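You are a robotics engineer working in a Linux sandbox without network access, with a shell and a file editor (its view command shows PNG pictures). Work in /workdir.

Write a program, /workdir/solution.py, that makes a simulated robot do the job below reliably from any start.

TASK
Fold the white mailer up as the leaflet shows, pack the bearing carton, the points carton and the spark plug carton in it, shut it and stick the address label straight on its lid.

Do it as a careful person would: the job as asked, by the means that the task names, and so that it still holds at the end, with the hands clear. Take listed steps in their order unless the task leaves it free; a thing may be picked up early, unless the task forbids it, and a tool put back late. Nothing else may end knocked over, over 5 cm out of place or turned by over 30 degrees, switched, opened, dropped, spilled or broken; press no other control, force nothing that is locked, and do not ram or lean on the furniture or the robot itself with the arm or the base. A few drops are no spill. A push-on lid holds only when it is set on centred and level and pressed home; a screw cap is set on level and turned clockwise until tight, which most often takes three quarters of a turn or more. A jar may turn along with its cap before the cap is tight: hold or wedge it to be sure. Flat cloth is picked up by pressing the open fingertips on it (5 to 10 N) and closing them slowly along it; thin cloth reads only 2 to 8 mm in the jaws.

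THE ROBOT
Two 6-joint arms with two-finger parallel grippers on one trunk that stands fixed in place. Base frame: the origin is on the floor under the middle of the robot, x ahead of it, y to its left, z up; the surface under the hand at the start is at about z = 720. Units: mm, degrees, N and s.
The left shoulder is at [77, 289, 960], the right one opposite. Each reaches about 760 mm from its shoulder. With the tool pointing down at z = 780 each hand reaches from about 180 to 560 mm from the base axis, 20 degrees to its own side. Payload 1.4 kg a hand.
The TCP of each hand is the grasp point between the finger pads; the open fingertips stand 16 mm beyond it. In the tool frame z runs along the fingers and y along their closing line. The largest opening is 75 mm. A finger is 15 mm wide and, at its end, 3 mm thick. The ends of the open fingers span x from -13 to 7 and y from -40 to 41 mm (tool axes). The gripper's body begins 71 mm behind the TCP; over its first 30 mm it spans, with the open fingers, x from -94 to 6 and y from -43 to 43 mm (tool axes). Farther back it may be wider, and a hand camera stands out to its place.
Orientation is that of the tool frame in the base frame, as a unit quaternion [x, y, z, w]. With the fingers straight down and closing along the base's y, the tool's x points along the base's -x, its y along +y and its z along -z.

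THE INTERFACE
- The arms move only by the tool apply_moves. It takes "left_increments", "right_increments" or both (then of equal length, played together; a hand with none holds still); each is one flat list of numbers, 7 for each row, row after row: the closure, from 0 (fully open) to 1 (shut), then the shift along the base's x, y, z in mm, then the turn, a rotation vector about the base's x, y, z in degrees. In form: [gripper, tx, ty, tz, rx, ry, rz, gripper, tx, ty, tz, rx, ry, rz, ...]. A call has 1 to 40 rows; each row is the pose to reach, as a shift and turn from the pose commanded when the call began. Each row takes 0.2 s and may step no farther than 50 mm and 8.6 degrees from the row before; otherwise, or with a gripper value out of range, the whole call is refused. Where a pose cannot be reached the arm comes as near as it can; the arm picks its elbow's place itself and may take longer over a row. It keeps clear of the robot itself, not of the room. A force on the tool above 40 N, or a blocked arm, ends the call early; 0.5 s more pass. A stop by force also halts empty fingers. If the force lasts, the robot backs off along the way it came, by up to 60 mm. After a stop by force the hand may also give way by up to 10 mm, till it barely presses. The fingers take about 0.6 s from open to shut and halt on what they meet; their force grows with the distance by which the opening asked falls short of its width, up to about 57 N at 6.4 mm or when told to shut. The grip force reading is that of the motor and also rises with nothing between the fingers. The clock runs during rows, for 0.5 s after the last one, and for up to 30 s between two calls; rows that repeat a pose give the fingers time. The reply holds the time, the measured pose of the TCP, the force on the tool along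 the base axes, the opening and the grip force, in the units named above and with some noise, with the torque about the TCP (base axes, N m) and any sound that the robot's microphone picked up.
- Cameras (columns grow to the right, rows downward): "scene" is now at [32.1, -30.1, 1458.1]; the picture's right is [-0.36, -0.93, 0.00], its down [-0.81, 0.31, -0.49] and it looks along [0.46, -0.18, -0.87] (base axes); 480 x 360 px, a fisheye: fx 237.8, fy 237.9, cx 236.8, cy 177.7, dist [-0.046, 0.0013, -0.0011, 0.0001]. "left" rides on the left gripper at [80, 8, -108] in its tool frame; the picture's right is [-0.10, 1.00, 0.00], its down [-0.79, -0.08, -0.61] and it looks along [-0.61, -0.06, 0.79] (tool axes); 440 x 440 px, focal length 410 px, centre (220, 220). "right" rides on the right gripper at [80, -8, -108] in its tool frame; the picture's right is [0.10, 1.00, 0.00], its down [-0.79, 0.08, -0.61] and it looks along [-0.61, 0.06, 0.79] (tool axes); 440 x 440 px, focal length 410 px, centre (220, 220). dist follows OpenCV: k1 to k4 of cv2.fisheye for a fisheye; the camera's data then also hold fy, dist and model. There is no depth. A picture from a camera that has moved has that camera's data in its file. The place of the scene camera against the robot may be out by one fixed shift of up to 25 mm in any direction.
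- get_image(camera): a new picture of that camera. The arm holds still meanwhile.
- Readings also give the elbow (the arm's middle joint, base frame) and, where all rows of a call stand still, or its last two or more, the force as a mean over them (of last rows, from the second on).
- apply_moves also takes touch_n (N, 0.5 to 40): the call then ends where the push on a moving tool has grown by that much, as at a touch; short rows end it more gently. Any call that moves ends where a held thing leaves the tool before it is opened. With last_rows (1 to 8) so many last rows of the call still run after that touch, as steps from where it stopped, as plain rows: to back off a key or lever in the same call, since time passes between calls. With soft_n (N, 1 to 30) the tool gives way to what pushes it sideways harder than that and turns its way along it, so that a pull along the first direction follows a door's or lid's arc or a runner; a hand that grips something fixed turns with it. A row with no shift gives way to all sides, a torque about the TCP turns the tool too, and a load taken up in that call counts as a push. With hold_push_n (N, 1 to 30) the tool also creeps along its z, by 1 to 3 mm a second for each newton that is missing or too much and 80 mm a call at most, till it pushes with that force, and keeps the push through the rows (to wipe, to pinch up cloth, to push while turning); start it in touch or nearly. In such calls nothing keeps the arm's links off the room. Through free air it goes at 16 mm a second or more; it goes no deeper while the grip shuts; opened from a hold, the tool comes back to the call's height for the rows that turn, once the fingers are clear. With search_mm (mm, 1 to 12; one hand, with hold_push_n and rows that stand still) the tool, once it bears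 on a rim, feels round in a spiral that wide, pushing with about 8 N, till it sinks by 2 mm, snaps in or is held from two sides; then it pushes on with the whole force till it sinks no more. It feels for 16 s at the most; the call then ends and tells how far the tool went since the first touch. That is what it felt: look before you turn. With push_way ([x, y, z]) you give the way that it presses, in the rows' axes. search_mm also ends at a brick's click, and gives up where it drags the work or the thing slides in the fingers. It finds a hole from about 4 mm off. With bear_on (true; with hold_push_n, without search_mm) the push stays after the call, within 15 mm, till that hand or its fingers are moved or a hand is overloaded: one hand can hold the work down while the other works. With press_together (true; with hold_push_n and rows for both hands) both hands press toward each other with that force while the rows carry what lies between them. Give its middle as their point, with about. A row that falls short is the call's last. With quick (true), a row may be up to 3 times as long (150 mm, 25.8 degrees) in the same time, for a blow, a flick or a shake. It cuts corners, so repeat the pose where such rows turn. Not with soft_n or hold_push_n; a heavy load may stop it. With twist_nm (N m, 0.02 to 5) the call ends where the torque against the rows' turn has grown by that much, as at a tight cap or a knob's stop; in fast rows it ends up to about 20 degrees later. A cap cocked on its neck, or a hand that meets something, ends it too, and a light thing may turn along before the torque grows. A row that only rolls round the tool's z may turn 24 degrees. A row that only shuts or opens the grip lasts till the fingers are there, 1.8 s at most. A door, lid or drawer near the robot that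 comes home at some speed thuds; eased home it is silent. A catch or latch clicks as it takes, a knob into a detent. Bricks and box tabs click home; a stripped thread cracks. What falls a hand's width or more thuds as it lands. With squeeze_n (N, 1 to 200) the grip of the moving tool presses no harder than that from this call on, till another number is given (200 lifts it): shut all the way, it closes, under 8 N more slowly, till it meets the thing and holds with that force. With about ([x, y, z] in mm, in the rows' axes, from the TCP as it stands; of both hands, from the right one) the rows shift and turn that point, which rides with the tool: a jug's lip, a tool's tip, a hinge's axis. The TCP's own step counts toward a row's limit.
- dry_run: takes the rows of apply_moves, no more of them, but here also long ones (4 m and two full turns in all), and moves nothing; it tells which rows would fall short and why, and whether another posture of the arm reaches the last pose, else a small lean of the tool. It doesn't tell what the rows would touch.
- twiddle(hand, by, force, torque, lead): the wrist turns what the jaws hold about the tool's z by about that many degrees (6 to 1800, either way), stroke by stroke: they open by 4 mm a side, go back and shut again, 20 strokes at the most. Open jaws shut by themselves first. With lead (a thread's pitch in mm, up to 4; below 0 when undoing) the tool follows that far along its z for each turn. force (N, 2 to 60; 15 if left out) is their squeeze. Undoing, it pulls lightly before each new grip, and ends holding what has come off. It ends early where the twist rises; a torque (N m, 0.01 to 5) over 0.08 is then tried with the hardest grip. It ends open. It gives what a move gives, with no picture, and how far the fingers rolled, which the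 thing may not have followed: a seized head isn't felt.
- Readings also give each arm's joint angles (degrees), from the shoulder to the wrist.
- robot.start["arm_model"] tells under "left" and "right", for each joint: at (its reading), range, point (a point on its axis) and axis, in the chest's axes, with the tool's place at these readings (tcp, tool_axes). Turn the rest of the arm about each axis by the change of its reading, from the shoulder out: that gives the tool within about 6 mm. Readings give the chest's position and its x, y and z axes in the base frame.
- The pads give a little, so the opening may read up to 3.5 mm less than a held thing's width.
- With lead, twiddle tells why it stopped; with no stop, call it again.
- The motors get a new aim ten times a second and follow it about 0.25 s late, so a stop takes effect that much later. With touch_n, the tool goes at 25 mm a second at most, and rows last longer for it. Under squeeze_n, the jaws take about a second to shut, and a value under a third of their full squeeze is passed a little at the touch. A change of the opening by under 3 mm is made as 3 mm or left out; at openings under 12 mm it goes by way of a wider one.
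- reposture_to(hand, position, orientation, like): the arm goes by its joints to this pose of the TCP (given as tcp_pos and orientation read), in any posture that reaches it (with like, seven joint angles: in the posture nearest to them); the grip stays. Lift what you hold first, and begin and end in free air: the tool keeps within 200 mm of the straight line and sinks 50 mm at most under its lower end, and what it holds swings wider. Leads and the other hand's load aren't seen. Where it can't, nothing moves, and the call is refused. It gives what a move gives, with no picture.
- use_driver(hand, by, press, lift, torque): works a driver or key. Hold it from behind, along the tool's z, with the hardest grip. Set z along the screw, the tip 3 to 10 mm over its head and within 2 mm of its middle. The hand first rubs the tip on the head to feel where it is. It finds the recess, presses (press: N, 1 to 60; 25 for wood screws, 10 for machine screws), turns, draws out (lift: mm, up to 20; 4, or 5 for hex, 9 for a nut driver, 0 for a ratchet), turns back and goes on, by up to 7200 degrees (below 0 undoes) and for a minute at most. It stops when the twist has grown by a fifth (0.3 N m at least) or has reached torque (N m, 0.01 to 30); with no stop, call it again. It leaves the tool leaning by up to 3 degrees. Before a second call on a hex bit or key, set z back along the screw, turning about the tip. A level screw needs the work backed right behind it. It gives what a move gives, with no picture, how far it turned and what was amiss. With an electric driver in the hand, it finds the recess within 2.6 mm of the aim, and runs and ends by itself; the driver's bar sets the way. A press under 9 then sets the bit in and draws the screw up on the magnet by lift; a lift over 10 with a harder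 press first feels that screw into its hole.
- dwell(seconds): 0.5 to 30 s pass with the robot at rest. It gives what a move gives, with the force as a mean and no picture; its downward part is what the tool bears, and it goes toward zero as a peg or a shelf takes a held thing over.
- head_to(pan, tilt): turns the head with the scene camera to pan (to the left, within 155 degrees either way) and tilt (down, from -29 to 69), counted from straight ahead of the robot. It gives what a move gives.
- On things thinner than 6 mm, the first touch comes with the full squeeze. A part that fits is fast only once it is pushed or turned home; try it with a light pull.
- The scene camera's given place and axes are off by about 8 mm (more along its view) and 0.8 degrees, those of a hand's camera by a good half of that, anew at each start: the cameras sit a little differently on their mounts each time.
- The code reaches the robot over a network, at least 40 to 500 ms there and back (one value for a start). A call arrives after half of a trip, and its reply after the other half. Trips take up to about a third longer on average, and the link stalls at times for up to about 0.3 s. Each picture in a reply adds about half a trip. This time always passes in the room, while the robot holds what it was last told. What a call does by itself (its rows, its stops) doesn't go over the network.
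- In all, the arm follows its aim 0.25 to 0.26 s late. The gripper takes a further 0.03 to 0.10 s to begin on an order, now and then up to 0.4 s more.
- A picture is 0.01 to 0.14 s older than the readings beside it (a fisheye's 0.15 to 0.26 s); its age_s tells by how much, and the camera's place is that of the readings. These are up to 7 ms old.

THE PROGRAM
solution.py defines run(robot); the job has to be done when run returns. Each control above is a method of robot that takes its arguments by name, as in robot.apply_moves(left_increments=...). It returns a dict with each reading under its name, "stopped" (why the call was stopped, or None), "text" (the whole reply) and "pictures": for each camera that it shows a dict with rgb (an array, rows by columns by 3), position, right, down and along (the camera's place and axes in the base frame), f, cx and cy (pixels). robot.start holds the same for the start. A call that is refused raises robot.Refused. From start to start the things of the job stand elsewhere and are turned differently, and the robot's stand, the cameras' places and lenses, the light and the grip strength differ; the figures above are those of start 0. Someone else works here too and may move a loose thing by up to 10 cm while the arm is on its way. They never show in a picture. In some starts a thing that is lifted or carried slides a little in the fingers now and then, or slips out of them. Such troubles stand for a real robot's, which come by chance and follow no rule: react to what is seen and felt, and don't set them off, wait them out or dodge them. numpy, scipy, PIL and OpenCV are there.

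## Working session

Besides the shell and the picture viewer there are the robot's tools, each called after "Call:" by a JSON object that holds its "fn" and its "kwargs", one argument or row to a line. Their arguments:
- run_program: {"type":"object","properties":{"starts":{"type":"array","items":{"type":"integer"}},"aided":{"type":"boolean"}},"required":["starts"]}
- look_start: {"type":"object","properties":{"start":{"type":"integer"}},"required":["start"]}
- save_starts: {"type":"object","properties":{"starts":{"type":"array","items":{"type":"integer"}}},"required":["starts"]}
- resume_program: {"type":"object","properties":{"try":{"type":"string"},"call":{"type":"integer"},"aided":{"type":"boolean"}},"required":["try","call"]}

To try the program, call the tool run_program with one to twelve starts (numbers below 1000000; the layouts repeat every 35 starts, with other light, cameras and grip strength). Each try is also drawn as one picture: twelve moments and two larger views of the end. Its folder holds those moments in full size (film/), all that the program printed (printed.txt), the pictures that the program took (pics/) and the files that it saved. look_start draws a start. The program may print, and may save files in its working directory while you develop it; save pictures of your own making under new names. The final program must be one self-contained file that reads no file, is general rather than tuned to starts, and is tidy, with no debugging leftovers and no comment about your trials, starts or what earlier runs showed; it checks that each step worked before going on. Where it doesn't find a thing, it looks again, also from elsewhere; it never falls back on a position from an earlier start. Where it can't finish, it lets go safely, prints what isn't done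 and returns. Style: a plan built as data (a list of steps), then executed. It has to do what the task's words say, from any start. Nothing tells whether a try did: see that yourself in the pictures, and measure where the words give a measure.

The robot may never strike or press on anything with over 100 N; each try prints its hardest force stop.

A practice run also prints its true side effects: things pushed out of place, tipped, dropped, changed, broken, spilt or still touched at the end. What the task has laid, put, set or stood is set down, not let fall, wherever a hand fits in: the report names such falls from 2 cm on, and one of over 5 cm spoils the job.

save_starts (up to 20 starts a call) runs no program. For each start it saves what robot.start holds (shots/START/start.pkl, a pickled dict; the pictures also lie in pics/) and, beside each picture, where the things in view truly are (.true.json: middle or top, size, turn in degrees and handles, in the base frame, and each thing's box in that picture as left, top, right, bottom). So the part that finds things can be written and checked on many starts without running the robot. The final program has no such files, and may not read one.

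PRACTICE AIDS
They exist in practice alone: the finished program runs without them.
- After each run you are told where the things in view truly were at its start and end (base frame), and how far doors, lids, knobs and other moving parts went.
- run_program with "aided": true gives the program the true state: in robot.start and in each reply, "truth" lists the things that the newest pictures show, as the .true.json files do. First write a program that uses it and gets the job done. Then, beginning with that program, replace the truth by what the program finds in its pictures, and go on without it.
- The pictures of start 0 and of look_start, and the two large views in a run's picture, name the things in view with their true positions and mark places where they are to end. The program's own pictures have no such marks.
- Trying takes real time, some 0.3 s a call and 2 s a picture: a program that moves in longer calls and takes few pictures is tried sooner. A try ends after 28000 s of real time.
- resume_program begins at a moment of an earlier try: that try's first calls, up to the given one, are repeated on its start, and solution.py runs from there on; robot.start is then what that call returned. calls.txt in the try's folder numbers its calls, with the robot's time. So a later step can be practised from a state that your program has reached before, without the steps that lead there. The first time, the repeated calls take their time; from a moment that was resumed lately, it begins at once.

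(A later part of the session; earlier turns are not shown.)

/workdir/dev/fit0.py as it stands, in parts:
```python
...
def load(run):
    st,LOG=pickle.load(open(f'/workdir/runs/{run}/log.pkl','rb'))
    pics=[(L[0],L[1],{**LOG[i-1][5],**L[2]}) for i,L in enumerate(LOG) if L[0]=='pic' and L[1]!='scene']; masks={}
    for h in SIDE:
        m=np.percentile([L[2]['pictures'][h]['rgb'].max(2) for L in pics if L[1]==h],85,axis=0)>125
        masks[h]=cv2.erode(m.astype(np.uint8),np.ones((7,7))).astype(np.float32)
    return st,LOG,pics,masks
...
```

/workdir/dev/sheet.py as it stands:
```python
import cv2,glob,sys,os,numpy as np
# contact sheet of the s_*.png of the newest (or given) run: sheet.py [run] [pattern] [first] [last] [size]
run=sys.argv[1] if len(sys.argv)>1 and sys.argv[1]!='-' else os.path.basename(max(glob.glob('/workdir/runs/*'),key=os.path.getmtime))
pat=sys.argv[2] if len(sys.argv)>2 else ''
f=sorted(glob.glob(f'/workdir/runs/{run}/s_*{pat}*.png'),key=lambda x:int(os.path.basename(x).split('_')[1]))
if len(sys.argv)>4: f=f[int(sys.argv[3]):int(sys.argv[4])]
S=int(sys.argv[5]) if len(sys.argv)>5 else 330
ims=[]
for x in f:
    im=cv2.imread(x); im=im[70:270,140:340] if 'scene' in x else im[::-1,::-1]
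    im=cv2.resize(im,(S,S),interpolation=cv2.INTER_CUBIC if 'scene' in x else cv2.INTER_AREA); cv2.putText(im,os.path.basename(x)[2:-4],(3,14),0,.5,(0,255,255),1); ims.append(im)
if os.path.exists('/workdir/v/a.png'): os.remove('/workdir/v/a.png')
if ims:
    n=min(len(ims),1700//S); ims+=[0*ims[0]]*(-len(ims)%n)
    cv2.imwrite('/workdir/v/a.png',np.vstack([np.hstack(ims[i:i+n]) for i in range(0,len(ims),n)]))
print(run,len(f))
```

```bash
cd /workdir; python3 dev/sheet.py; cut -c1-230 runs/008*/printed.txt
```

```text
008_start18 1
[0.3 3.3 1.7 2.9 1.2 1.2 2.1 1.7 3.7 3.  2.4 2.4 2.1 1.8 0.9 2.  1.3 1.4 1.3 0.9 0.9 1.2 1.1]
CHECKPOINT cal call 66
[430.6  24.7] -88.87502355028066
[78] above r [49.2 -1.3 15.2] F[ 0.1 -0.6 -0.6] w0 | bW=0 fW=0 LfE=0 LoutW=0 lid=0 RbE=0 RfE=0 RinW=0 Rlidwing=0 RoutW=0 RWtop=0 | [434, 31, 721] yaw -88 tilt 0
[80] z8 r [48.8 -2.1  8.1] F[ 0.4 -0.3  0.8] w0 | bW=0 fW=0 LfE=0 LoutW=0 lid=0 RbE=0 RfE=0 RinW=0 Rlidwing=0 RoutW=0 RWtop=0 | [434, 31, 721] yaw -88 tilt 0
[82] z5 r [47.9 -0.2  7.3] F[ 0.4 -0.2  0.9] w0 | bW=0 fW=0 LbE=0 LoutW=0 lid=0 RbE=0 RfE=0 RinW=0 Rlidwing=0 RoutW=0 RWtop=0 | [434, 31, 721] yaw -88 tilt 0
[84] z3 r [48.  -0.5  5.1] F[0.1 0.2 1.1] w0 | bW=0 fW=0 LbE=0 LoutW=0 lid=0 RbE=0 RfE=0 RinW=0 Rlidwing=0 RoutW=0 RWtop=0 | [434, 31, 721] yaw -88 tilt 0
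[86] z1 r [48.  -0.4  3.6] F[ 0.8 -0.3  2.3] w0 | bW=0 fW=0 LbE=0 LoutW=0 lid=0 RbE=0 RfE=0 RinW=0 Rlidwing=0 RoutW=0 RWtop=0 | [434, 31, 721] yaw -88 tilt 0
[88] z-2 r [48.1 -1.1  2.6] F[1.  0.1 3.9] w0 | bW=0 fW=0 LbE=0 LoutW=0 lid=0 RbE=0 RfE=0 RinW=0 Rlidwing=0 RoutW=0 RWtop=0 | [434, 31, 721] yaw -88 tilt 0
[92] (0, 0, -3) r [49.  -0.6  4. ] F[-1.   2.3  1.1] w0 | bW=0 fW=0 LbE=0 LoutW=0 lid=0 RbE=0 RfE=0 RinW=0 Rlidwing=0 RoutW=0 RWtop=0 | [434, 31, 721] yaw -88 tilt 0
      [0.12, -0.11, 1.07, 0.63, 0.91, -0.49] [0.18, 0.77, 0.85, 3.55, 0.12, -0.38]
[95] (0, 0, -6) r [48.9 -0.8  3. ] F[-1.4  2.7  4.9] w0 | bW=0 fW=0 LbE=0 LoutW=0 lid=0 RbE=0 RfE=0 RinW=0 Rlidwing=0 RoutW=0 RWtop=0 | [434, 31, 721] yaw -88 tilt 0
      [0.02, 0.85, 1.37, 1.25, 2.03, -0.78] [0.18, 2.07, 1.63, 4.73, 1.79, -0.83]
[98] (0, 0, -12) r [50.5 -1.5  1. ] F[-1.5  2.5  9.3] w0 | bW=0 fW=0 LbE=0 LoutW=0 lid=0 RbE=0 RfE=0 RinW=0 Rlidwing=0 RoutW=0 RWtop=0 | [434, 31, 721] yaw -88 tilt 0
      [0.12, 2.58, 2.25, 1.89, 4.58, -1.37] [0.11, 3.48, 2.33, 5.03, 3.94, -1.28]
[101] (3, 0, -12) r [52.8 -1.9  0.8] F[-2.7  0.8  8.8] w0 | bW=0 fW=0 LbE=0 LoutW=0 lid=0 RbE=0 RfE=0 RinW=0 Rlidwing=0 RoutW=0 RWtop=0 | [434, 31, 721] yaw -88 tilt 0
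      [-0.5, 2.81, 2.63, 3.4, 6.87, -1.98] [-0.56, 3.14, 1.95, 3.47, 5.57, -1.48]
[104] (-3, 0, -12) r [48.3 -1.5  1.9] F[1.4 2.5 8.7] w0 | bW=0 fW=0 LbE=0 LoutW=0 lid=0 RbE=0 RfE=0 RinW=0 Rlidwing=0 RoutW=0 RWtop=0 | [434, 31, 721] yaw -88 tilt 0
      [0.74, 2.45, 1.88, 0.19, 2.28, -0.75] [0.91, 3.07, 1.86, 3.12, 1.35, -0.53]
[107] (0, 3, -12) r [52.   1.   1.3] F[-1.   0.1  8.7] w0 | bW=0 fW=0 LbE=0 LoutW=0 lid=0 RbE=0 RfE=0 RinW=0 Rlidwing=0 RoutW=0 RWtop=0 | [434, 31, 721] yaw -88 tilt 0
      [-0.29, 2.24, 1.53, -1.61, 5.86, -1.23] [-0.26, 2.88, 1.58, 1.74, 4.53, -1.08]
[110] (0, -3, -12) r [49.5 -3.5  1.4] F[-2.2  5.   9.6] w0 | bW=0 fW=0 LbE=0 LoutW=0 lid=0 RbE=0 RfE=0 RinW=0 Rlidwing=0 RoutW=0 RWtop=0 | [434, 31, 721] yaw -88 tilt 0
      [0.53, 3.13, 2.88, 5.4, 3.09, -1.3] [0.42, 3.98, 3.04, 8.43, 3.35, -1.5]
[113] (0, 0, -8) r [50.4 -1.3  2.5] F[-0.4 -0.1  5. ] w0 | bW=0 fW=0 LbE=0 LoutW=0 lid=0 RbE=0 RfE=0 RinW=0 Rlidwing=0 RoutW=0 RWtop=0 | [434, 31, 721] yaw -88 tilt 0
      [0.12, 1.69, 1.2, 1.77, 2.81, -0.88] [-0.12, 1.6, 0.83, 0.61, 2.53, -0.56]
CHECKPOINT hold call 113
(array([ 55.4,  35.6, 154. , -30.9, 125.3, 136.8]), np.float64(-21.532670421105678))
   [114] left hand out of reach, approached as far as the arm can: row 28 (row 28: joint 6 at its end (1 is at the shoulder); short by 8.0 mm and 2.0 degrees)
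Traceback (most recent call last):
  File "solution.py", line 713, in run
    job.swing({L:t(-140,100)}); rig.move({L:[Way(t(-135,10),width=0)]}); rig.settle(L)
    ~~~~~~~~~^^^^^^^^^^^^^^^^^
  File "solution.py", line 608, in swing
    self.rig.move({arm: [Way(joints=arm.solve(tip)[0])] for arm, tip in targets.items()}, speed)
    ~~~~~~~~~~~~~^^^^^^^^^^^^^^^^^^^^^^^^^^^^^^^^^^^^^^^^^^^^^^^^^^^^^^^^^^^^^^^^^^^^^^^^^^^^^^^
  File "solution.py", line 309, in move
    self.send(aims, **options)
    ~~~~~~~~~^^^^^^^^^^^^^^^^^
  File "solution.py", line 280, in send
    raise Failed("a move was cut short: %s" % (reply["stopped"] or reply["text"]))
<run_path>.Failed: a move was cut short: t: 203.8
left_tcp_pos: [324.9, 136.8, 825.3]
left_orientation: [-0.618, 0.727, -0.101, 0.282]
left_force: [1.8, -0.8, -0.3]
left_wrist_torque: [0.01, 0.05, -0.05]
left_opening: 74.9
left_finger_force: 0.0
left_joint angles: [40.8, 3.4, 0.0, 145.5, 12.7, 120.1, 116.6]
left_elbow: [87.1, 277.0, 1223.9]
left hand out of reach, approached as far as the arm can: row 28 (row 28: joint 6 at its end (1 is at the shoulder); short by 8.0 mm and 2.0 degrees)
right_tcp_pos: [434.6, -13.8, 740.8]
right_orientation: [0.016, 0.981, 0.191, 0.022]
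right_force: [1.1, 1.6, 5.4]
right_wrist_torque: [0.02, -0.01, -0.03]
right_opening: 0.0
right_finger_force: 40.3
right_joint angles: [28.4, 56.0, 0.0, 81.2, 29.3, 72.2, 32.4]
right_elbow: [269.9, -186.0, 1106.9]
left joints allow a turn about the tool's z of: [250.0, 0.0]
chest position: [-0.2, 0.0, 960.1]
chest axes: [[1.0, 0.0, 0.0001], [0.0, 1.0, 0.0], [-0.0001, 0.0, 1.0]]
head pan, tilt: [0.0, 58.0]
```

View /workdir/v/a.png

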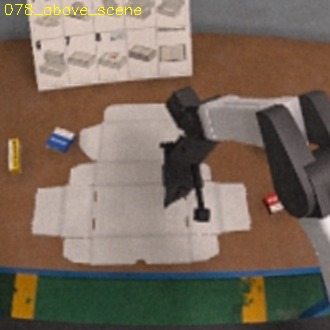

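```bash
cd /workdir && ls && cat src/a_geom.py src/b_arm.py
```

```text
__pycache__
dev
pics
runs
shots
solution.py
src
start0
v
"""Fold a roll-end mailer, pack three cartons in it, shut it and stick the label on its lid.

Lengths are in mm, angles in degrees. A pose is a 4 x 4 matrix. The mailer's frame has its origin
on the table under the middle of the floor panel, x to the mailer's right and y toward its lid.
"""
import cv2
import numpy as np
from scipy.ndimage import map_coordinates
from scipy.optimize import least_squares
from scipy.spatial.transform import Rotation

TABLE = 720.0
CARD = 2.8
UP = np.array([0.0, 0.0, 1.0])


class Failed(Exception):
    """A step could not be done."""


# ---------------------------------------------------------------- geometry

def unit(v):
    v = np.asarray(v, float)
    return v / np.linalg.norm(v, axis=-1, keepdims=True)


def wrap(angle):
    return (angle + 180.0) % 360.0 - 180.0


def cos(angle):
    return np.cos(np.radians(angle))


def sin(angle):
    return np.sin(np.radians(angle))


def shift(x=0.0, y=0.0, z=0.0):
    T = np.eye(4)
    T[:3, 3] = x, y, z
    return T


def turn(axis, angle):
    T = np.eye(4)
    i, j = (axis + 1) % 3, (axis + 2) % 3
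    T[i, i] = T[j, j] = cos(angle)
    T[j, i] = sin(angle)
    T[i, j] = -T[j, i]
    return T


def rx(angle):
    return turn(0, angle)


def ry(angle):
    return turn(1, angle)


def rz(angle):
    return turn(2, angle)


def nudge(v):
    """The pose given by a shift v[:3] and a rotation vector v[3:]."""
    T = shift(*v[:3])
    T[:3, :3] = cv2.Rodrigues(np.radians(np.asarray(v[3:6], float)))[0]
    return T


def rotvec(R):
    return Rotation.from_matrix(R[:3, :3]).as_rotvec(degrees=True)


def inv(T):
    I = np.eye(4)
    I[:3, :3] = T[:3, :3].T
    I[:3, 3] = -I[:3, :3] @ T[:3, 3]
    return I


def apply(T, points):
    return np.asarray(points, float) @ T[:3, :3].T + T[:3, 3]


def rotate(T, vectors):
    return np.asarray(vectors, float) @ T[:3, :3].T


def yaw_of(T):
    return np.degrees(np.arctan2(T[1, 0], T[0, 0]))


def on_table(x, y, yaw):
    return shift(x, y, TABLE) @ rz(yaw)


def blend(A, B, s):
    """The pose at the share s of the way from A to B."""
    T = nudge(np.r_[0, 0, 0, s * rotvec(B @ inv(A))]) @ A
    T[:3, 3] = A[:3, 3] + s * (B[:3, 3] - A[:3, 3])
    return T


def gap(A, B):
    """The distance and the angle between two poses."""
    return np.linalg.norm(A[:3, 3] - B[:3, 3]), np.linalg.norm(rotvec(B @ inv(A)))


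def tool(point, along, camera_side):
    """The pose of the fingertips at point, with the fingers running along the given direction."""
    z = unit(along)
    x = unit(np.asarray(camera_side, float) - z * np.dot(camera_side, z))
    T = shift(*point)
    T[:3, :3] = np.c_[x, np.cross(z, x), z]
    return T


# ---------------------------------------------------------------- arms

JOINT_RANGE = np.array([[-148, 173], [-88, 118], [2, 175], [-88, 88], [2, 178], [-118, 118]], float)
FRICTION = np.array([0.28, 1.08, 0.68, 0.6, 0.62, 0.62])     # how far each joint trails its aim
STIFFNESS = np.array([80.0, 80.0, 80.0, 10.0, 10.0, 10.0])   # N m / rad
OPEN = 75.0
TIP = shift(1, 0, 16)                                        # between the fingertips, from the TCP
FLANGE = shift(166.3, 0, -44) @ ry(90)

# What an arm's readings are off by, and how far that may be: joint zeros, sag under the arm's own
# weight, the place and lean of its foot, and the seat of its camera.
ZERO, SAG, FOOT, MOUNT, GEAR = slice(0, 6), slice(6, 12), slice(12, 18), slice(18, 24), slice(24, 30)
ARM_MEAN = np.r_[np.zeros(6), 0, 0.07, 0.15, 1.0, 2.0, 0.5, np.zeros(4), -1.0, 0, np.zeros(12)]
ARM_SPREAD = np.r_[1.5, 1.5, 1.5, 3, 3, 3, 0.01, 0.05, 0.15, 0.5, 0.8, 0.5, 8, 5, 4, 0.5, 0.6, 0.01,
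                   6, 4, 8, 0.6, 0.6, 0.6, 0.4, 0.2, 0.3, 0.3, 0.5, 0.1]


def chain(side, q):
    """The TCP's pose, and a point on each joint's axis and that axis, for the joint angles q."""
    links = ((shift(60, 300 * side, 960), 2, -side, q[0]), (shift(20), 1, 1, q[1]),
             (shift(z=264), 1, 1, q[2] - 90), (shift(245, 0, 60), 1, 1, q[3]),
             (shift(74), 2, side, q[4] - 90), (np.eye(4), 0, -side, q[5]))
    T, points, axes = np.eye(4), [], []
    for link, axis, sign, angle in links:
        T = T @ link @ turn(axis, sign * angle)
        points.append(T[:3, 3])
        axes.append(sign * T[:3, axis])
    return T @ FLANGE, np.array(points), np.array(axes)


def joints_for(side, T):
    """The joint angles for a TCP pose, and the room left to the nearest limit (below 0: out of reach)."""
    wrist = apply(T, [-44, 0, -166.3]) - [60, 300 * side, 960]
    swing = np.degrees(np.arctan2(wrist[1], wrist[0]))
    z, wrist = rotate(rz(-swing), [T[:3, 2], wrist])
    q5 = 90 + side * np.degrees(np.arcsin(np.clip(z[1], -1, 1)))
    pitch = wrap(np.degrees(np.arctan2(-z[2], z[0])) - 90) + 90
    x, y = wrist[0] - 20 - 74 * cos(pitch), wrist[2] + 74 * sin(pitch)
    upper, fore, span = 264.0, np.hypot(245, 60), np.hypot(x, y)
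    bend = np.arccos(np.clip((span ** 2 - upper ** 2 - fore ** 2) / (2 * upper * fore), -1, 1))
    q2 = np.degrees(np.arctan2(x, y) - np.arctan2(fore * np.sin(bend), upper + fore * np.cos(bend)))
    q3 = np.degrees(bend + np.arctan2(60, 245))
    roll = inv(rz(swing) @ ry(pitch) @ rz(side * (q5 - 90))) @ T @ ry(-90)
    q = np.array([-side * swing, q2, q3, pitch - q2 - q3 + 90, q5,
                  -side * np.degrees(np.arctan2(roll[2, 1], roll[1, 1]))])
    return q, min((q - JOINT_RANGE[:, 0]).min(), (JOINT_RANGE[:, 1] - q).min(), upper + fore - span)


def pose_of(position, *axes):
    T = shift(*position)
    u, _, v = np.linalg.svd(np.array(axes, float).T)
    T[:3, :3] = u @ v
    return T


class Arm:
    """One arm: its readings, what it was last told, and where its fingertips truly are."""

    def __init__(self, name, reply):
        self.name, self.side = name, 1 if name == "left" else -1
        self.errors = ARM_MEAN.copy()
        self.read(reply)
        picture = reply["pictures"][name]
        self.lens = inv(chain(self.side, self.q)[0]) @ pose_of(
            picture["position"], picture["right"], picture["down"], picture["along"])
        self.aim = self.q.copy()        # the joint angles last commanded
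        self.lead = np.zeros(6)         # the part of the aim that overcomes the joints' friction
        self.goal = self.q.copy()       # the readings wanted
        self.push = np.zeros(3)         # the force wanted at the fingertips
        self.width = self.opening

    def read(self, reply):
        if self.name + "_joint angles" in reply:
            self.q = np.delete(np.array(reply[self.name + "_joint angles"], float), 2)
            self.opening = reply[self.name + "_opening"]
            self.grip_force = reply[self.name + "_finger_force"]
            self.force = np.array(reply.get(self.name + "_mean force", reply[self.name + "_force"]), float)

    def bent(self, q, errors):
        """How far the links stand from the readings q."""
        T, points, axes = chain(self.side, q)
        weights = ((8.0, apply(T, [-35, 0, -120]), 6), (10.0, (points[2] + points[3]) / 2, 3), (5.0, points[3], 3))
        load = sum((np.arange(6) < reach) * (axes * np.cross(at - points, -newtons * UP)).sum(1)
                   for newtons, at, reach in weights) / 1000
        return errors[ZERO] + errors[SAG] * load + errors[GEAR] * (q - [30, 25, 90, 50, 90, 0]) / 60

    def foot(self, errors):
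        shoulder = shift(60, 300 * self.side, 960)
        return shoulder @ nudge(errors[FOOT]) @ inv(shoulder)

    def tcp(self, q, errors):
        return self.foot(errors) @ chain(self.side, q + self.bent(q, errors))[0]

    def camera(self, q, errors):
        return self.tcp(q, errors) @ self.lens @ nudge(errors[MOUNT])

    def tip_at(self, q):
        return self.tcp(q, self.errors) @ TIP

    @property
    def tip(self):
        return self.tip_at(self.q)

    @property
    def wanted(self):
        return self.tip_at(self.goal)

    def solve(self, tip):
        """The readings at which the fingertips truly have this pose, and the room left to the limits."""
        true, room = joints_for(self.side, inv(self.foot(self.errors)) @ tip @ inv(TIP))
        q = true - self.bent(true - self.errors[ZERO], self.errors)
        return q, min(room, (q - JOINT_RANGE[:, 0]).min(), (JOINT_RANGE[:, 1] - q).min())

    def give(self, q, force):
        """How far the joints' aim has to lie beyond q for the fingertips to push with this force."""
        T, points, axes = chain(self.side, q)
        torque = (axes * np.cross((T @ TIP)[:3, 3] - points, force)).sum(1) / 1000
        return np.degrees(torque / STIFFNESS)


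class Way:
    """A stretch of one hand's motion: where it ends, and its opening and push there."""

    def __init__(self, tip=None, width=None, push=None, joints=None):
        self.tip, self.width, self.push, self.joints = tip, width, push, joints


class Rig:
    """The robot's two arms, moved so that the true fingertips follow given paths."""

    def __init__(self, robot):
        self.robot = robot
        self.left, self.right = Arm("left", robot.start), Arm("right", robot.start)
        self.arms = (self.left, self.right)
        self.heard = ""

    def call(self, control, **arguments):
        reply = getattr(self.robot, control)(**arguments)
        for arm in self.arms:
            arm.read(reply)
        self.heard += str(reply.get("sound", ""))
        return reply

    def wait(self, seconds=0.5):
        self.call("dwell", seconds=seconds)

    def send(self, aims, **options):
        """Plays rows of (joint aims, opening) for one or both arms."""
        for first in range(0, max(map(len, aims.values())), 40):
            rows = {}
            for arm, steps in aims.items():
                origin, flat = chain(arm.side, arm.aim)[0], []
                for arm.aim, arm.width in steps[first:first + 40]:
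                    T = chain(arm.side, arm.aim)[0]
                    flat += [1 - arm.width / OPEN, *(T[:3, 3] - origin[:3, 3]), *rotvec(T @ inv(origin))]
                rows[arm.name + "_increments"] = [float(v) for v in flat]
            reply = self.call("apply_moves", **rows, **options)
            if reply["stopped"] or any("out of reach" in key for key in reply):
                raise Failed("a move was cut short: %s" % (reply["stopped"] or reply["text"]))

    def move(self, paths, speed=120.0, **options):
        """Moves one or both hands through lists of Ways, stretch by stretch in step."""
        paths = {arm: [w if isinstance(w, Way) else Way(w) for w in ways] for arm, ways in paths.items()}
        aims = {arm: [] for arm in paths}
        state = {arm: (arm.goal, arm.width, arm.push, arm.lead) for arm in paths}
        for k in range(max(map(len, paths.values()))):
            ways = {arm: ways[k] if k < len(ways) else Way() for arm, ways in paths.items()}
            count = max(self.rows_for(arm, state[arm], way, speed) for arm, way in ways.items())
            for arm, way in ways.items():
                q0, width0, push0, lead = state[arm]
                width = width0 if way.width is None else way.width
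                push = push0 if way.push is None else np.asarray(way.push, float)
                q, begin = q0, arm.tip_at(q0)
                for s in np.arange(1, count + 1) / count:
                    last = q
                    if way.joints is not None:
                        q = q0 + s * (way.joints - q0)
                    elif way.tip is not None:
                        q, room = arm.solve(blend(begin, way.tip, s))
                        if room < 1.5:
                            raise Failed("the %s hand can't reach %s" % (arm.name, way.tip[:3, 3].round()))
                    lead = np.clip(lead + 12 * (q - last), -FRICTION, FRICTION)
                    aims[arm].append((q + lead + arm.give(q, push0 + s * (push - push0)),
                                      width0 + s * (width - width0)))
                state[arm] = q, width, push, lead
        for arm in paths:
            arm.goal, _, arm.push, arm.lead = state[arm]
        self.send(aims, **options)

    @staticmethod
    def rows_for(arm, state, way, speed):
        q0, width, push, _ = state
        begin = arm.tip_at(q0)
        end = way.tip if way.tip is not None else begin if way.joints is None else arm.tip_at(way.joints)
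        distance, angle = gap(begin, end)
        swing = np.abs(arm.solve(end)[0] - q0).max()
        rows = max(distance / (0.2 * speed), max(angle, swing) / min(0.05 * speed, 5.0))
        if way.joints is not None:
            rows = max(rows, np.abs(way.joints - q0)[:3].sum() / (0.025 * speed))
        if way.width is not None:
            rows = max(rows, abs(way.width - width) / (0.4 * speed))
        if way.push is not None:
            rows = max(rows, np.linalg.norm(way.push - push) / 2.0)
        return max(1, int(np.ceil(rows)))

    def settle(self, *arms, within=0.8, tries=4):
        """Trims the aim of free hands till the readings are the wanted ones."""
        for _ in range(tries):
            self.wait()
            aims = {}
            for arm in arms:
                distance, angle = gap(arm.tip, arm.wanted)
                if distance > within or angle > within:
                    miss = arm.goal - arm.q
                    onward = np.sign(miss) == np.sign(arm.lead)
                    trimmed = np.where(onward, arm.lead + miss, np.sign(miss) * 0.85 * FRICTION)
                    arm.lead = np.where(np.abs(miss) > 0.12, np.clip(trimmed, -3, 3), arm.lead)
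                    aims[arm] = [(arm.goal + arm.lead + arm.give(arm.goal, arm.push), arm.width)]
            if not aims:
                return
            self.send(aims)
```

```bash
cd /workdir && cat src/c_see.py src/d_cal.py
```

```text
# ---------------------------------------------------------------- pictures

class View:
    """A picture with the pose of the camera that took it."""

    def __init__(self, picture):
        self.rgb = picture["rgb"].astype(np.float32)
        self.pose = pose_of(picture["position"], picture["right"], picture["down"], picture["along"])
        self.focal = np.array([picture["f"], picture.get("fy", picture["f"])])
        self.centre = np.array([picture["cx"], picture["cy"]]) - 0.5
        self.fisheye = picture.get("dist")
        self.free = np.ones(self.rgb.shape[:2], np.float32)     # 0 where the hand hides the room

    def project(self, points, pose=None):
        p = apply(inv(self.pose if pose is None else pose), points)
        if self.fisheye is None:
            return p[..., :2] / np.maximum(p[..., 2:], 1e-3) * self.focal + self.centre
        radius = np.maximum(np.hypot(p[..., 0], p[..., 1]), 1e-9)
        angle = np.arctan2(radius, p[..., 2])
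        bent = angle * np.polyval([*self.fisheye[::-1], 1], angle ** 2)
        return p[..., :2] * (bent / radius)[..., None] * self.focal + self.centre

    def plan(self, frame, xs, ys, image=None):
        """The picture as seen square on to the plane z = 0 of frame: rows run along ys, columns along xs."""
        x, y = np.meshgrid(xs, ys)
        uv = self.project(apply(frame, np.stack([x, y, 0 * x], -1))).astype(np.float32)
        return cv2.remap(self.rgb if image is None else image, uv[..., 0], uv[..., 1], cv2.INTER_LINEAR)


def sample(image, uv):
    return map_coordinates(image, [uv[..., 1], uv[..., 0]], order=1, cval=0.0)


def blur(image, sigma):
    return cv2.GaussianBlur(np.asarray(image, np.float32), (0, 0), sigma)


def edge_points(polygon, step=4.0, closed=True):
    """Points along a counter-clockwise outline in the plane z = 0, and the outward normals there."""
    polygon = np.asarray(polygon, float)
    points, normals = [], []
    for a, b in zip(polygon if closed else polygon[:-1], np.roll(polygon, -1, 0)):
        count = int(np.linalg.norm(b - a) / step)
        for s in (np.arange(count) + 0.5) / max(count, 1):
            points.append([*(a + s * (b - a)), 0])
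            normals.append([*unit([(b - a)[1], (a - b)[0]]), 0])
    return np.array(points), np.array(normals)


def mirrored(half):
    return list(half) + [(-x, y) for x, y in half[::-1] if x]


BLANK = mirrored([
    (0, -111.5), (4, -112.3), (7.2, -114.5), (9.3, -118), (10, -122.3), (99.5, -122.3), (100, -120.5), (133, -118),
    (157.6, -104.1), (157.6, -68), (153.7, -64.3), (153.7, -63.3), (165, -63.3), (165, -59), (230.3, -56), (230.3, -44),
    (233, -43), (233, -22), (230.3, -21), (230.3, 21), (233, 22), (233, 43), (230.3, 44), (230.3, 56), (165, 59.2),
    (165, 63.3), (153.7, 63.3), (153.7, 64.3), (157.6, 68), (157.6, 104.3), (133, 118.7), (101, 120.8), (100, 122.4),
    (97, 123.5), (101, 126.7), (109, 130.6), (115.3, 135.3), (121.7, 141.5), (133.6, 157), (144.2, 176), (144.2, 217.7),
    (94, 235.2), (93.5, 242.5), (87.8, 242.5), (87.8, 277), (86.3, 283.5), (82, 290), (76, 294.8), (68, 297.3), (0, 297.3)])
SLOTS = [[(x - 1.9, y - 12.3), (x - 1.9, y + 12.3), (x + 1.9, y + 12.3), (x + 1.9, y - 12.3)]
         for x in (-96.5, 96.5) for y in (-32, 32)]
BLANK_EDGE, BLANK_NORMAL = (np.vstack(part) for part in zip(*map(edge_points, [BLANK] + SLOTS)))
BLANK_EDGE[:, 2] = CARD


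def whiteness(view):
    """About 1 on white card and about 0.3 on the table."""
    blue = blur(view.rgb[..., 2], 0.7)
    return blue / np.percentile(blue[view.free > 0], 90 if view.fisheye is None else 95)


def find_edges(view, image, points, normals, reach, least=0.15, pose=None):
    """Seeks, across each model edge, the steepest outward fall of image: which are found, where, and the way across."""
    uv = view.project(points, pose)
    across = unit(view.project(points + normals[0], pose) - uv + 1e-9)
    along = unit(view.project(points + normals[1], pose) - uv + 1e-9)
    across = unit(across - along * (across * along).sum(1, keepdims=True) + 1e-9)
    steps = np.arange(-reach - 1, reach + 1.01, 0.25)
    line = uv[:, None] + across[:, None] * steps[:, None]
    profile = sample(image, line)
    fall = profile[:, :-8] - profile[:, 8:]
    best = fall.argmax(1)
    found = (fall.max(1) > least) & (sample(view.free, line).min(1) > 0.99) & (best > 0) & (best < fall.shape[1] - 1)
    return found, uv + across * steps[4:-4][best][:, None], across


def fit_edges(view, image, model, x, spread, reaches, least=0.15):
    """Fits the parameters x of model(x) -> (points, (normals, tangents)) to the edges in a picture.

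    Gives the parameters, the information on them and the share of the visible edge that fits.
    """
    prior = np.array(x, float)
    for reach in reaches:
        points, normals = model(x)
        found, seen, across = find_edges(view, image, points, normals, reach, least)
        if found.sum() < 12:
            return prior, np.zeros((len(x), len(x))), 0.0

        def misses(x):
            return ((view.project(model(x)[0][found]) - seen[found]) * across[found]).sum(1)

        for _ in range(3):
            miss = misses(x)
            slope = np.array([misses(x + d) - miss for d in np.eye(len(x)) * 0.01]).T / 0.01
            weight = 1 / (1 + (miss / (0.25 * reach)) ** 2)
            information = slope.T @ (weight[:, None] * slope)
            x = x - np.linalg.solve(information + np.diag(spread ** -2.0),
                                    slope.T @ (weight * miss) + (x - prior) / spread ** 2)
    visible = sample(view.free, view.project(model(x)[0])) > 0.99
    return x, information, (np.abs(misses(x)) < 1).sum() / max(visible.sum(), 1)


def blank_model(frame_of):
    def model(x):
        T = frame_of(x)
        return apply(T, BLANK_EDGE), (rotate(T, BLANK_NORMAL), rotate(T, np.cross(UP, BLANK_NORMAL)))
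    return model


def find_blank(view):
    """The flat blank's frame from a scene picture, and the share of its outline that is seen there."""
    pitch = 5.0
    xs, ys = np.arange(-150, 1101, pitch), np.arange(-650, 751, pitch)
    white = whiteness(view)
    plan = view.plan(shift(z=TABLE), xs, ys, np.clip((white - 0.45) * 6, 0, 1))
    half, best = 66, (-np.inf,)
    for yaw in range(-180, 180, 4):
        inside = np.zeros((2 * half + 1,) * 2, np.float32)
        corners = np.array(BLANK) @ rz(yaw)[:2, :2].T / pitch + half
        cv2.fillPoly(inside, [np.round(corners * 8).astype(np.int32)], 1.0, shift=3)
        scores = cv2.matchTemplate(plan, blur(inside, 0.8) - blur(inside, 3), cv2.TM_CCORR)
        _, score, _, (i, j) = cv2.minMaxLoc(scores)
        best = max(best, (score, xs[i + half], ys[j + half], yaw))
    x, _, share = fit_edges(view, white, blank_model(lambda x: on_table(*x)), np.array(best[1:], float),
                            np.array([20.0, 20, 5]), (5, 4, 3, 3))
    return on_table(*x), share


def match_blank(view, frame, search):
    """Where the blank seems to lie for this view's camera pose: its frame, the information on it, the share seen."""
    white = whiteness(view)
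    pivot = view.pose[:3, 3] + view.pose[:3, 2] * (TABLE - view.pose[2, 3]) / min(view.pose[2, 2], -0.5)
    frame_of = lambda x: shift(*pivot) @ nudge(x) @ shift(*-pivot) @ frame
    x, best = np.zeros(6), -np.inf
    soft = blur(np.clip((white - 0.45) * 5, 0, 1), 2)
    grid = np.arange(-search, search + 1, 3.0)
    shifts = np.array([(a, b, 0) for a in grid for b in grid])
    for yaw in np.arange(-int(search / 7.5), int(search / 7.5) + 1) * 1.5:
        points, (normals, _) = blank_model(frame_of)(np.r_[np.zeros(5), yaw])
        outer, inner = (view.project((points + d * normals)[::3] + shifts[:, None]) for d in (3, -3))
        scores = ((sample(soft, inner) - sample(soft, outer)) * sample(view.free, outer) * sample(view.free, inner)).sum(1)
        if scores.max() > best:
            best, x = scores.max(), np.r_[shifts[scores.argmax()], 0, 0, yaw]
    reaches = (14, 10, 7, 5, 3, 2, 2) if view.fisheye is None else (4, 3, 3, 2, 2)
    x, _, _ = fit_edges(view, white, blank_model(frame_of), x, np.array([50.0, 50, 30, 8, 8, 8]), reaches)
    frame = frame_of(x)
    _, information, share = fit_edges(view, white, blank_model(lambda x: frame @ nudge(x)), np.zeros(6), np.ones(6), (2,))
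    return frame, information, share


# ---------------------------------------------------------------- calibration

class Survey:
    """Works out the errors of the arms and cameras from pictures of the flat blank."""

    def __init__(self, arms):
        self.arms = arms
        self.places = []            # x, y and yaw of the blank, each time that it has lain still
        self.sightings = []
        self.tips = {}              # where each hand's camera shows its open fingertips
        self.scene_error = np.zeros(6)

    def add(self, arm, view, given, frame, information):
        """Notes a sighting by an arm's camera, or by the scene camera, whose pose is read as given."""
        slack = np.diag([0.5, 0.5, 0.5, 0.15, 0.15, 0.15]) ** 2
        weight = np.linalg.cholesky(np.linalg.inv(np.linalg.inv(information + 1e-4 * np.eye(6)) + slack)).T
        self.sightings.append((arm, given, inv(view.pose) @ frame, weight, len(self.places) - 1))

    def solve(self):
        count = len(ARM_MEAN)
        for_arm = {arm: slice(k * count, (k + 1) * count) for k, arm in enumerate(self.arms)}
        scene, places = slice(2 * count, 2 * count + 6), slice(2 * count + 6, None)
        mean = np.r_[ARM_MEAN, ARM_MEAN, np.zeros(6)]
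        spread = np.r_[ARM_SPREAD, ARM_SPREAD, 14, 14, 16, 0.8, 0.8, 0.8]

        def misses(x, sighting):
            arm, given, seen, weight, place = sighting
            camera = given @ nudge(x[scene]) if arm is None else arm.camera(given, x[for_arm[arm]])
            T = inv(camera @ seen) @ on_table(*x[places][3 * place:3 * place + 3])
            return weight @ np.r_[T[:3, 3], rotvec(T)]

        def tip_misses(x, arm):
            view, pixels = self.tips[arm]
            return (view.project(OPEN_TIPS, arm.lens @ nudge(x[for_arm[arm]][MOUNT])) - pixels).ravel() / 1.2

        x = np.r_[self.arms[0].errors, self.arms[1].errors, self.scene_error, np.ravel(self.places)]
        index = np.arange(len(x))
        terms = [(misses, s, np.r_[index[scene if s[0] is None else for_arm[s[0]]], index[places][3 * s[4]:3 * s[4] + 3]])
                 for s in self.sightings] + [(tip_misses, arm, index[for_arm[arm]][MOUNT]) for arm in self.tips]
        for _ in range(3):
            normal = np.diag(np.r_[spread ** -2.0, np.full(len(x) - len(spread), 1e-6)])
            gradient = np.r_[(x[:len(mean)] - mean) / spread ** 2, np.zeros(len(x) - len(spread))]
            sizes = []
            for function, item, used in terms:
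                miss = function(x, item)
                slope = np.array([function(x + 0.01 * (index == k), item) - miss for k in used]).T / 0.01
                weight = 1 / np.sqrt(1 + miss @ miss / 25)
                normal[np.ix_(used, used)] += weight * slope.T @ slope
                gradient[used] += weight * slope.T @ miss
                sizes.append(np.linalg.norm(miss))
            x = x - np.linalg.solve(normal, gradient)
        for arm in self.arms:
            arm.errors = x[for_arm[arm]]
        self.scene_error, self.places = x[scene], list(x[places].reshape(-1, 3))
        return np.array(sizes)


def find_tips(views):
    """The pixels of the two fingertips, from pictures of one hand's camera with its fingers open."""
    bright = blur(np.max([v.rgb[..., 0] / np.percentile(v.rgb[..., 0], 90) for v in views], 0), 0.7)
    dark = cv2.morphologyEx((bright < 0.62).astype(np.uint8), cv2.MORPH_OPEN, np.ones((3, 3)))
    labels = cv2.connectedComponents(dark)[1]
    hand = (dark > 0) & np.isin(labels, labels[-40])
    tips = []
    for first in (0, hand.shape[1] // 2):
        rows, columns = np.nonzero(hand[:, first:first + hand.shape[1] // 2])
        tips.append([first + columns[rows <= rows.min() + 3].mean(), rows.min() - 0.5])
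    return np.array(tips), hand


OPEN_TIPS = np.array([[5.5, -39.5, 16], [5.5, 39.5, 16]])
```

```bash
cd /workdir && cat src/e_job.py dev/devlib.py dev/build.sh dev/sheet.py dev/x.py; ls runs
```

```text
# ---------------------------------------------------------------- the job

HEAD = dict(pan=0.0, tilt=58.0)


class Job:
    """The robot, and what it knows of the things on the table."""

    def __init__(self, robot):
        self.rig = Rig(robot)
        self.left, self.right = self.arms = self.rig.arms
        self.survey = Survey(self.arms)
        self.masks = {}
        self.frame = None           # the mailer's

    def look(self, arm=None):
        """A picture from an arm's camera or from the scene camera, with its corrected pose."""
        name = arm.name if arm else "scene"
        self.rig.wait()
        view = View(self.rig.call("get_image", camera=name)["pictures"][name])
        if arm:
            view.given, view.pose = arm.q, arm.camera(arm.q, arm.errors)
            view.free = self.masks.get(arm, view.free)
        else:
            view.given, view.pose = view.pose, view.pose @ nudge(self.survey.scene_error)
        return view

    def swing(self, targets, speed=200.0):
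        """Takes hands through free air, by their joints, to the given poses."""
        self.rig.move({arm: [Way(joints=arm.solve(tip)[0])] for arm, tip in targets.items()}, speed)

    def park(self, *arms):
        self.swing({arm: tool((230, 500 * arm.side, 930), -UP, rotate(rz(45 * arm.side), (-1, 0, 0))) for arm in arms})

    def survey_poses(self, arm, count):
        """Varied poses, well over the table, from which a hand's camera sees the blank."""
        random, poses = np.random.default_rng(0), []
        while len(poses) < count:
            T = rz(random.uniform(-80, 20) * arm.side) @ ry(180 - random.uniform(-20, 45)) @ rx(random.uniform(-25, 25))
            T = T @ rz(random.uniform(-100, 100))
            camera = T @ inv(TIP) @ arm.lens
            target = apply(self.frame, [random.uniform(-130, 130), random.uniform(-60, 170), 0])
            T[:3, 3] = target - rotate(camera, [0, -0.2, 1]) * random.uniform(230, 340) - camera[:3, 3]
            q, room = arm.solve(T)
            if room > 12 and camera[2, 2] < -0.55 and T[2, 3] > TABLE + 115 and 230 < T[0, 3] < 620:
                poses.append(q)
        route = [arm.goal]
        while poses:
            route.append(poses.pop(int(np.argmin([np.abs(q - route[-1]).max() for q in poses]))))
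        return route[1:]

    def calibrate(self):
        self.rig.call("head_to", **HEAD)
        self.park(*self.arms)
        view = self.look()
        self.frame, share = find_blank(view)
        self.survey.places.append([*self.frame[:2, 3], yaw_of(self.frame)])
        self.survey.add(None, view, view.given, *match_blank(view, self.frame, 3)[:2])
        for arm in self.arms:
            views = []
            for q in self.survey_poses(arm, 10):
                self.rig.move({arm: [Way(joints=q, width=OPEN)]}, 200)
                views.append(self.look(arm))
            self.park(arm)
            tips, hand = find_tips(views)
            self.survey.tips[arm] = views[0], tips
            self.masks[arm] = 1 - cv2.dilate(hand.astype(np.float32), np.ones((7, 7)))
            for k, view in enumerate(views):
                view.free, view.pose = self.masks[arm], arm.camera(view.given, arm.errors)
                frame, information, share = match_blank(view, on_table(*self.survey.places[-1]), 45 if k < 3 else 15)
                if share > 0.7:
                    self.survey.add(arm, view, view.given, frame, information)
                    sizes = self.survey.solve()
        print(sizes.round(1))
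        self.frame = on_table(*self.survey.places[-1])


import pickle, os, sys, copyreg
np.set_printoptions(precision=1,suppress=True,linewidth=200)
class Spy:
    """dev wrapper: counts calls, keeps the newest truth"""
    def __init__(s,robot,n=0): s.r=robot; s.n=n; s.start=robot.start; s.Refused=robot.Refused; s.truth={t['name']:t for t in robot.start.get('truth',[])}; s.last=robot.start
    def __getattr__(s,k):
        def f(**a):
            r=getattr(s.r,k)(**a); s.n+=1; s.last=r
            s.truth={t['name']:t for t in r.get('truth',[])}
            for key in r:
                if 'sound' in key or 'hear' in key or 'short' in key or 'reach' in key: print('   [%d] %s: %s'%(s.n,key,r[key]))
            if r.get('stopped'): print('   [%d] STOP'%s.n,r['stopped'])
            return r
        return f
def _arm(name,d):
    a=Arm.__new__(Arm); a.__dict__.update(d); return a
class P(pickle.Pickler):
    def persistent_id(s,o):
        if isinstance(o,Spy): return 'spy'
        if isinstance(o,type) and globals().get(o.__name__) is o: return 'cls:'+o.__name__
    def reducer_override(s,o):
        if globals().get(type(o).__name__) is type(o) and not isinstance(o,(type,Spy)): return copyreg._reconstructor,(type(o),object,None),o.__dict__
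        return NotImplemented
def save(job,name):
    spy=job.rig.robot
    with open(f'ck_{name}.pkl','wb') as f: P(f).dump((job,spy.n))
    print('CHECKPOINT',name,'call',spy.n)
def restore(robot,run,name):
    spy=Spy(robot)
    class U(pickle.Unpickler):
        def persistent_load(s,pid): return spy if pid=='spy' else globals()[pid[4:]]
    job,spy.n=U(open(f'/workdir/runs/{run}/ck_{name}.pkl','rb')).load()
    return job
AB={'left':'L','right':'R','front':'f','back':'b','outer':'out','inner':'in','wall':'W','ear':'E','lid':'lid','wing':'wing','top':'top','tuck':'tuck','flap':''}
def angles(job):
    T=job.rig.robot.truth; s=' '.join(''.join(AB[w] for w in n.split()[2:])+'=%d'%round(t['now']) for n,t in sorted(T.items()) if 'now' in t)
    m=T.get('white mailer')
    return s+(' | %s yaw %.0f tilt %s'%([int(v) for v in m['centre']],m['yaw'],m['tilt']) if m else '')
def where(job,arm): return '%s %s F%s w%.0f'%(arm.name[0],apply(inv(job.frame),arm.tip[:3,3]),rotate(inv(job.frame),arm.force),arm.opening)
def show(job,label,*cams):
    job.rig.wait()
    for c in cams:
        r=job.rig.call('get_image',camera=c); cv2.imwrite('s_%03d_%s_%s.png'%(job.rig.robot.n,label.replace(' ','_'),c),r['pictures'][c]['rgb'][...,::-1])
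    print(f'[{job.rig.robot.n}]',label,*[where(job,a) for a in job.arms if a.tip[2,3]<915 or abs(a.tip[1,3])<400],'|',angles(job))
#!/bin/bash
cd /workdir; cat src/*.py dev/devlib.py $1 > solution.py; python3 -m py_compile solution.py
import cv2,glob,sys,os,numpy as np
# contact sheet of the s_*.png of the newest (or given) run: sheet.py [run] [pattern] [first] [last] [size]
run=sys.argv[1] if len(sys.argv)>1 and sys.argv[1]!='-' else os.path.basename(max(glob.glob('/workdir/runs/*'),key=os.path.getmtime))
pat=sys.argv[2] if len(sys.argv)>2 else ''
f=sorted(glob.glob(f'/workdir/runs/{run}/s_*{pat}*.png'),key=lambda x:int(os.path.basename(x).split('_')[1]))
if len(sys.argv)>4: f=f[int(sys.argv[3]):int(sys.argv[4])]
S=int(sys.argv[5]) if len(sys.argv)>5 else 330
ims=[]
for x in f:
    im=cv2.imread(x); im=im[70:270,140:340] if 'scene' in x else im[::-1,::-1]
    im=cv2.resize(im,(S,S),interpolation=cv2.INTER_CUBIC if 'scene' in x else cv2.INTER_AREA); cv2.putText(im,os.path.basename(x)[2:-4],(3,14),0,.5,(0,255,255),1); ims.append(im)
if os.path.exists('/workdir/v/a.png'): os.remove('/workdir/v/a.png')
if ims:
    n=min(len(ims),1700//S); ims+=[0*ims[0]]*(-len(ims)%n)
    cv2.imwrite('/workdir/v/a.png',np.vstack([np.hstack(ims[i:i+n]) for i in range(0,len(ims),n)]))
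print(run,len(f))
def run(robot):
    job=Job(Spy(robot)); job.calibrate(); save(job,'cal'); print(job.frame[:2,3],yaw_of(job.frame))
    rig,L,R,B=job.rig,job.left,job.right,job.frame
    hold=lambda z:B@tool((50,0,z),(-.4,0,-1),(0,-1,0))
    job.swing({R:hold(100)}); rig.move({R:[Way(hold(15),width=0)]}); rig.settle(R); show(job,'above','scene')
    for z in (8,5,3,1,-2):
        rig.move({R:[hold(z)]},25); show(job,'z%d'%z)
    rig.move({R:[hold(3)]},25)
    for f in [(0,0,-3),(0,0,-6),(0,0,-12),(3,0,-12),(-3,0,-12),(0,3,-12),(0,-3,-12),(0,0,-8)]:
        rig.move({R:[Way(push=rotate(B,f))]},25); rig.wait(); show(job,str(f)); print('     ',(R.aim-R.q).round(2).tolist(),R.give(R.q,-R.force).round(2).tolist())
    save(job,'hold')
    t=lambda y,z:B@tool((-60,y,z),(0,sin(40),-cos(40)),(1,0,0))
    print(L.solve(t(-135,0)))
    job.swing({L:t(-140,100)}); rig.move({L:[Way(t(-135,10),width=0)]}); rig.settle(L)
    rig.move({L:[Way(t(-135,0.5),push=(0,0,-1))]},20); show(job,'down','scene','left')
    for y,z in [(-124,.5),(-115,.5),(-114,5),(-112,10),(-108,15),(-100,15),(-90,15),(-80,20),(-70,25),(-62,30)]:
        rig.move({L:[Way(t(y,z),push=(0,0,-1 if z<1 else 0))]},15); show(job,f'{y} {z}','left')
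    rig.move({L:[t(-130,30)]},30); show(job,'released','scene','left')
    rig.wait(10); show(job,'later','scene')
002_start1
004_start19
005_start19
006_start18
006_start25
007_start18
008_start18
```

```bash
cd /workdir && ls v shots/18 shots/18/pics runs/008_start18 | head -80; python3 -c "
import json
for t in json.load(open('shots/18/pics/000_scene.true.json')): print(t)
" | cut -c1-420
```

```text
runs/008_start18:
calls.txt
ck_cal.pkl
ck_hold.pkl
film
film.png
pics
printed.txt
s_078_above_scene.png
solution.py

shots/18:
pics
start.pkl

shots/18/pics:
000_left.json
000_left.png
000_left.true.json
000_right.json
000_right.png
000_right.true.json
000_scene.json
000_scene.png
000_scene.true.json

v:
a.png
b.png
time_s
things
```

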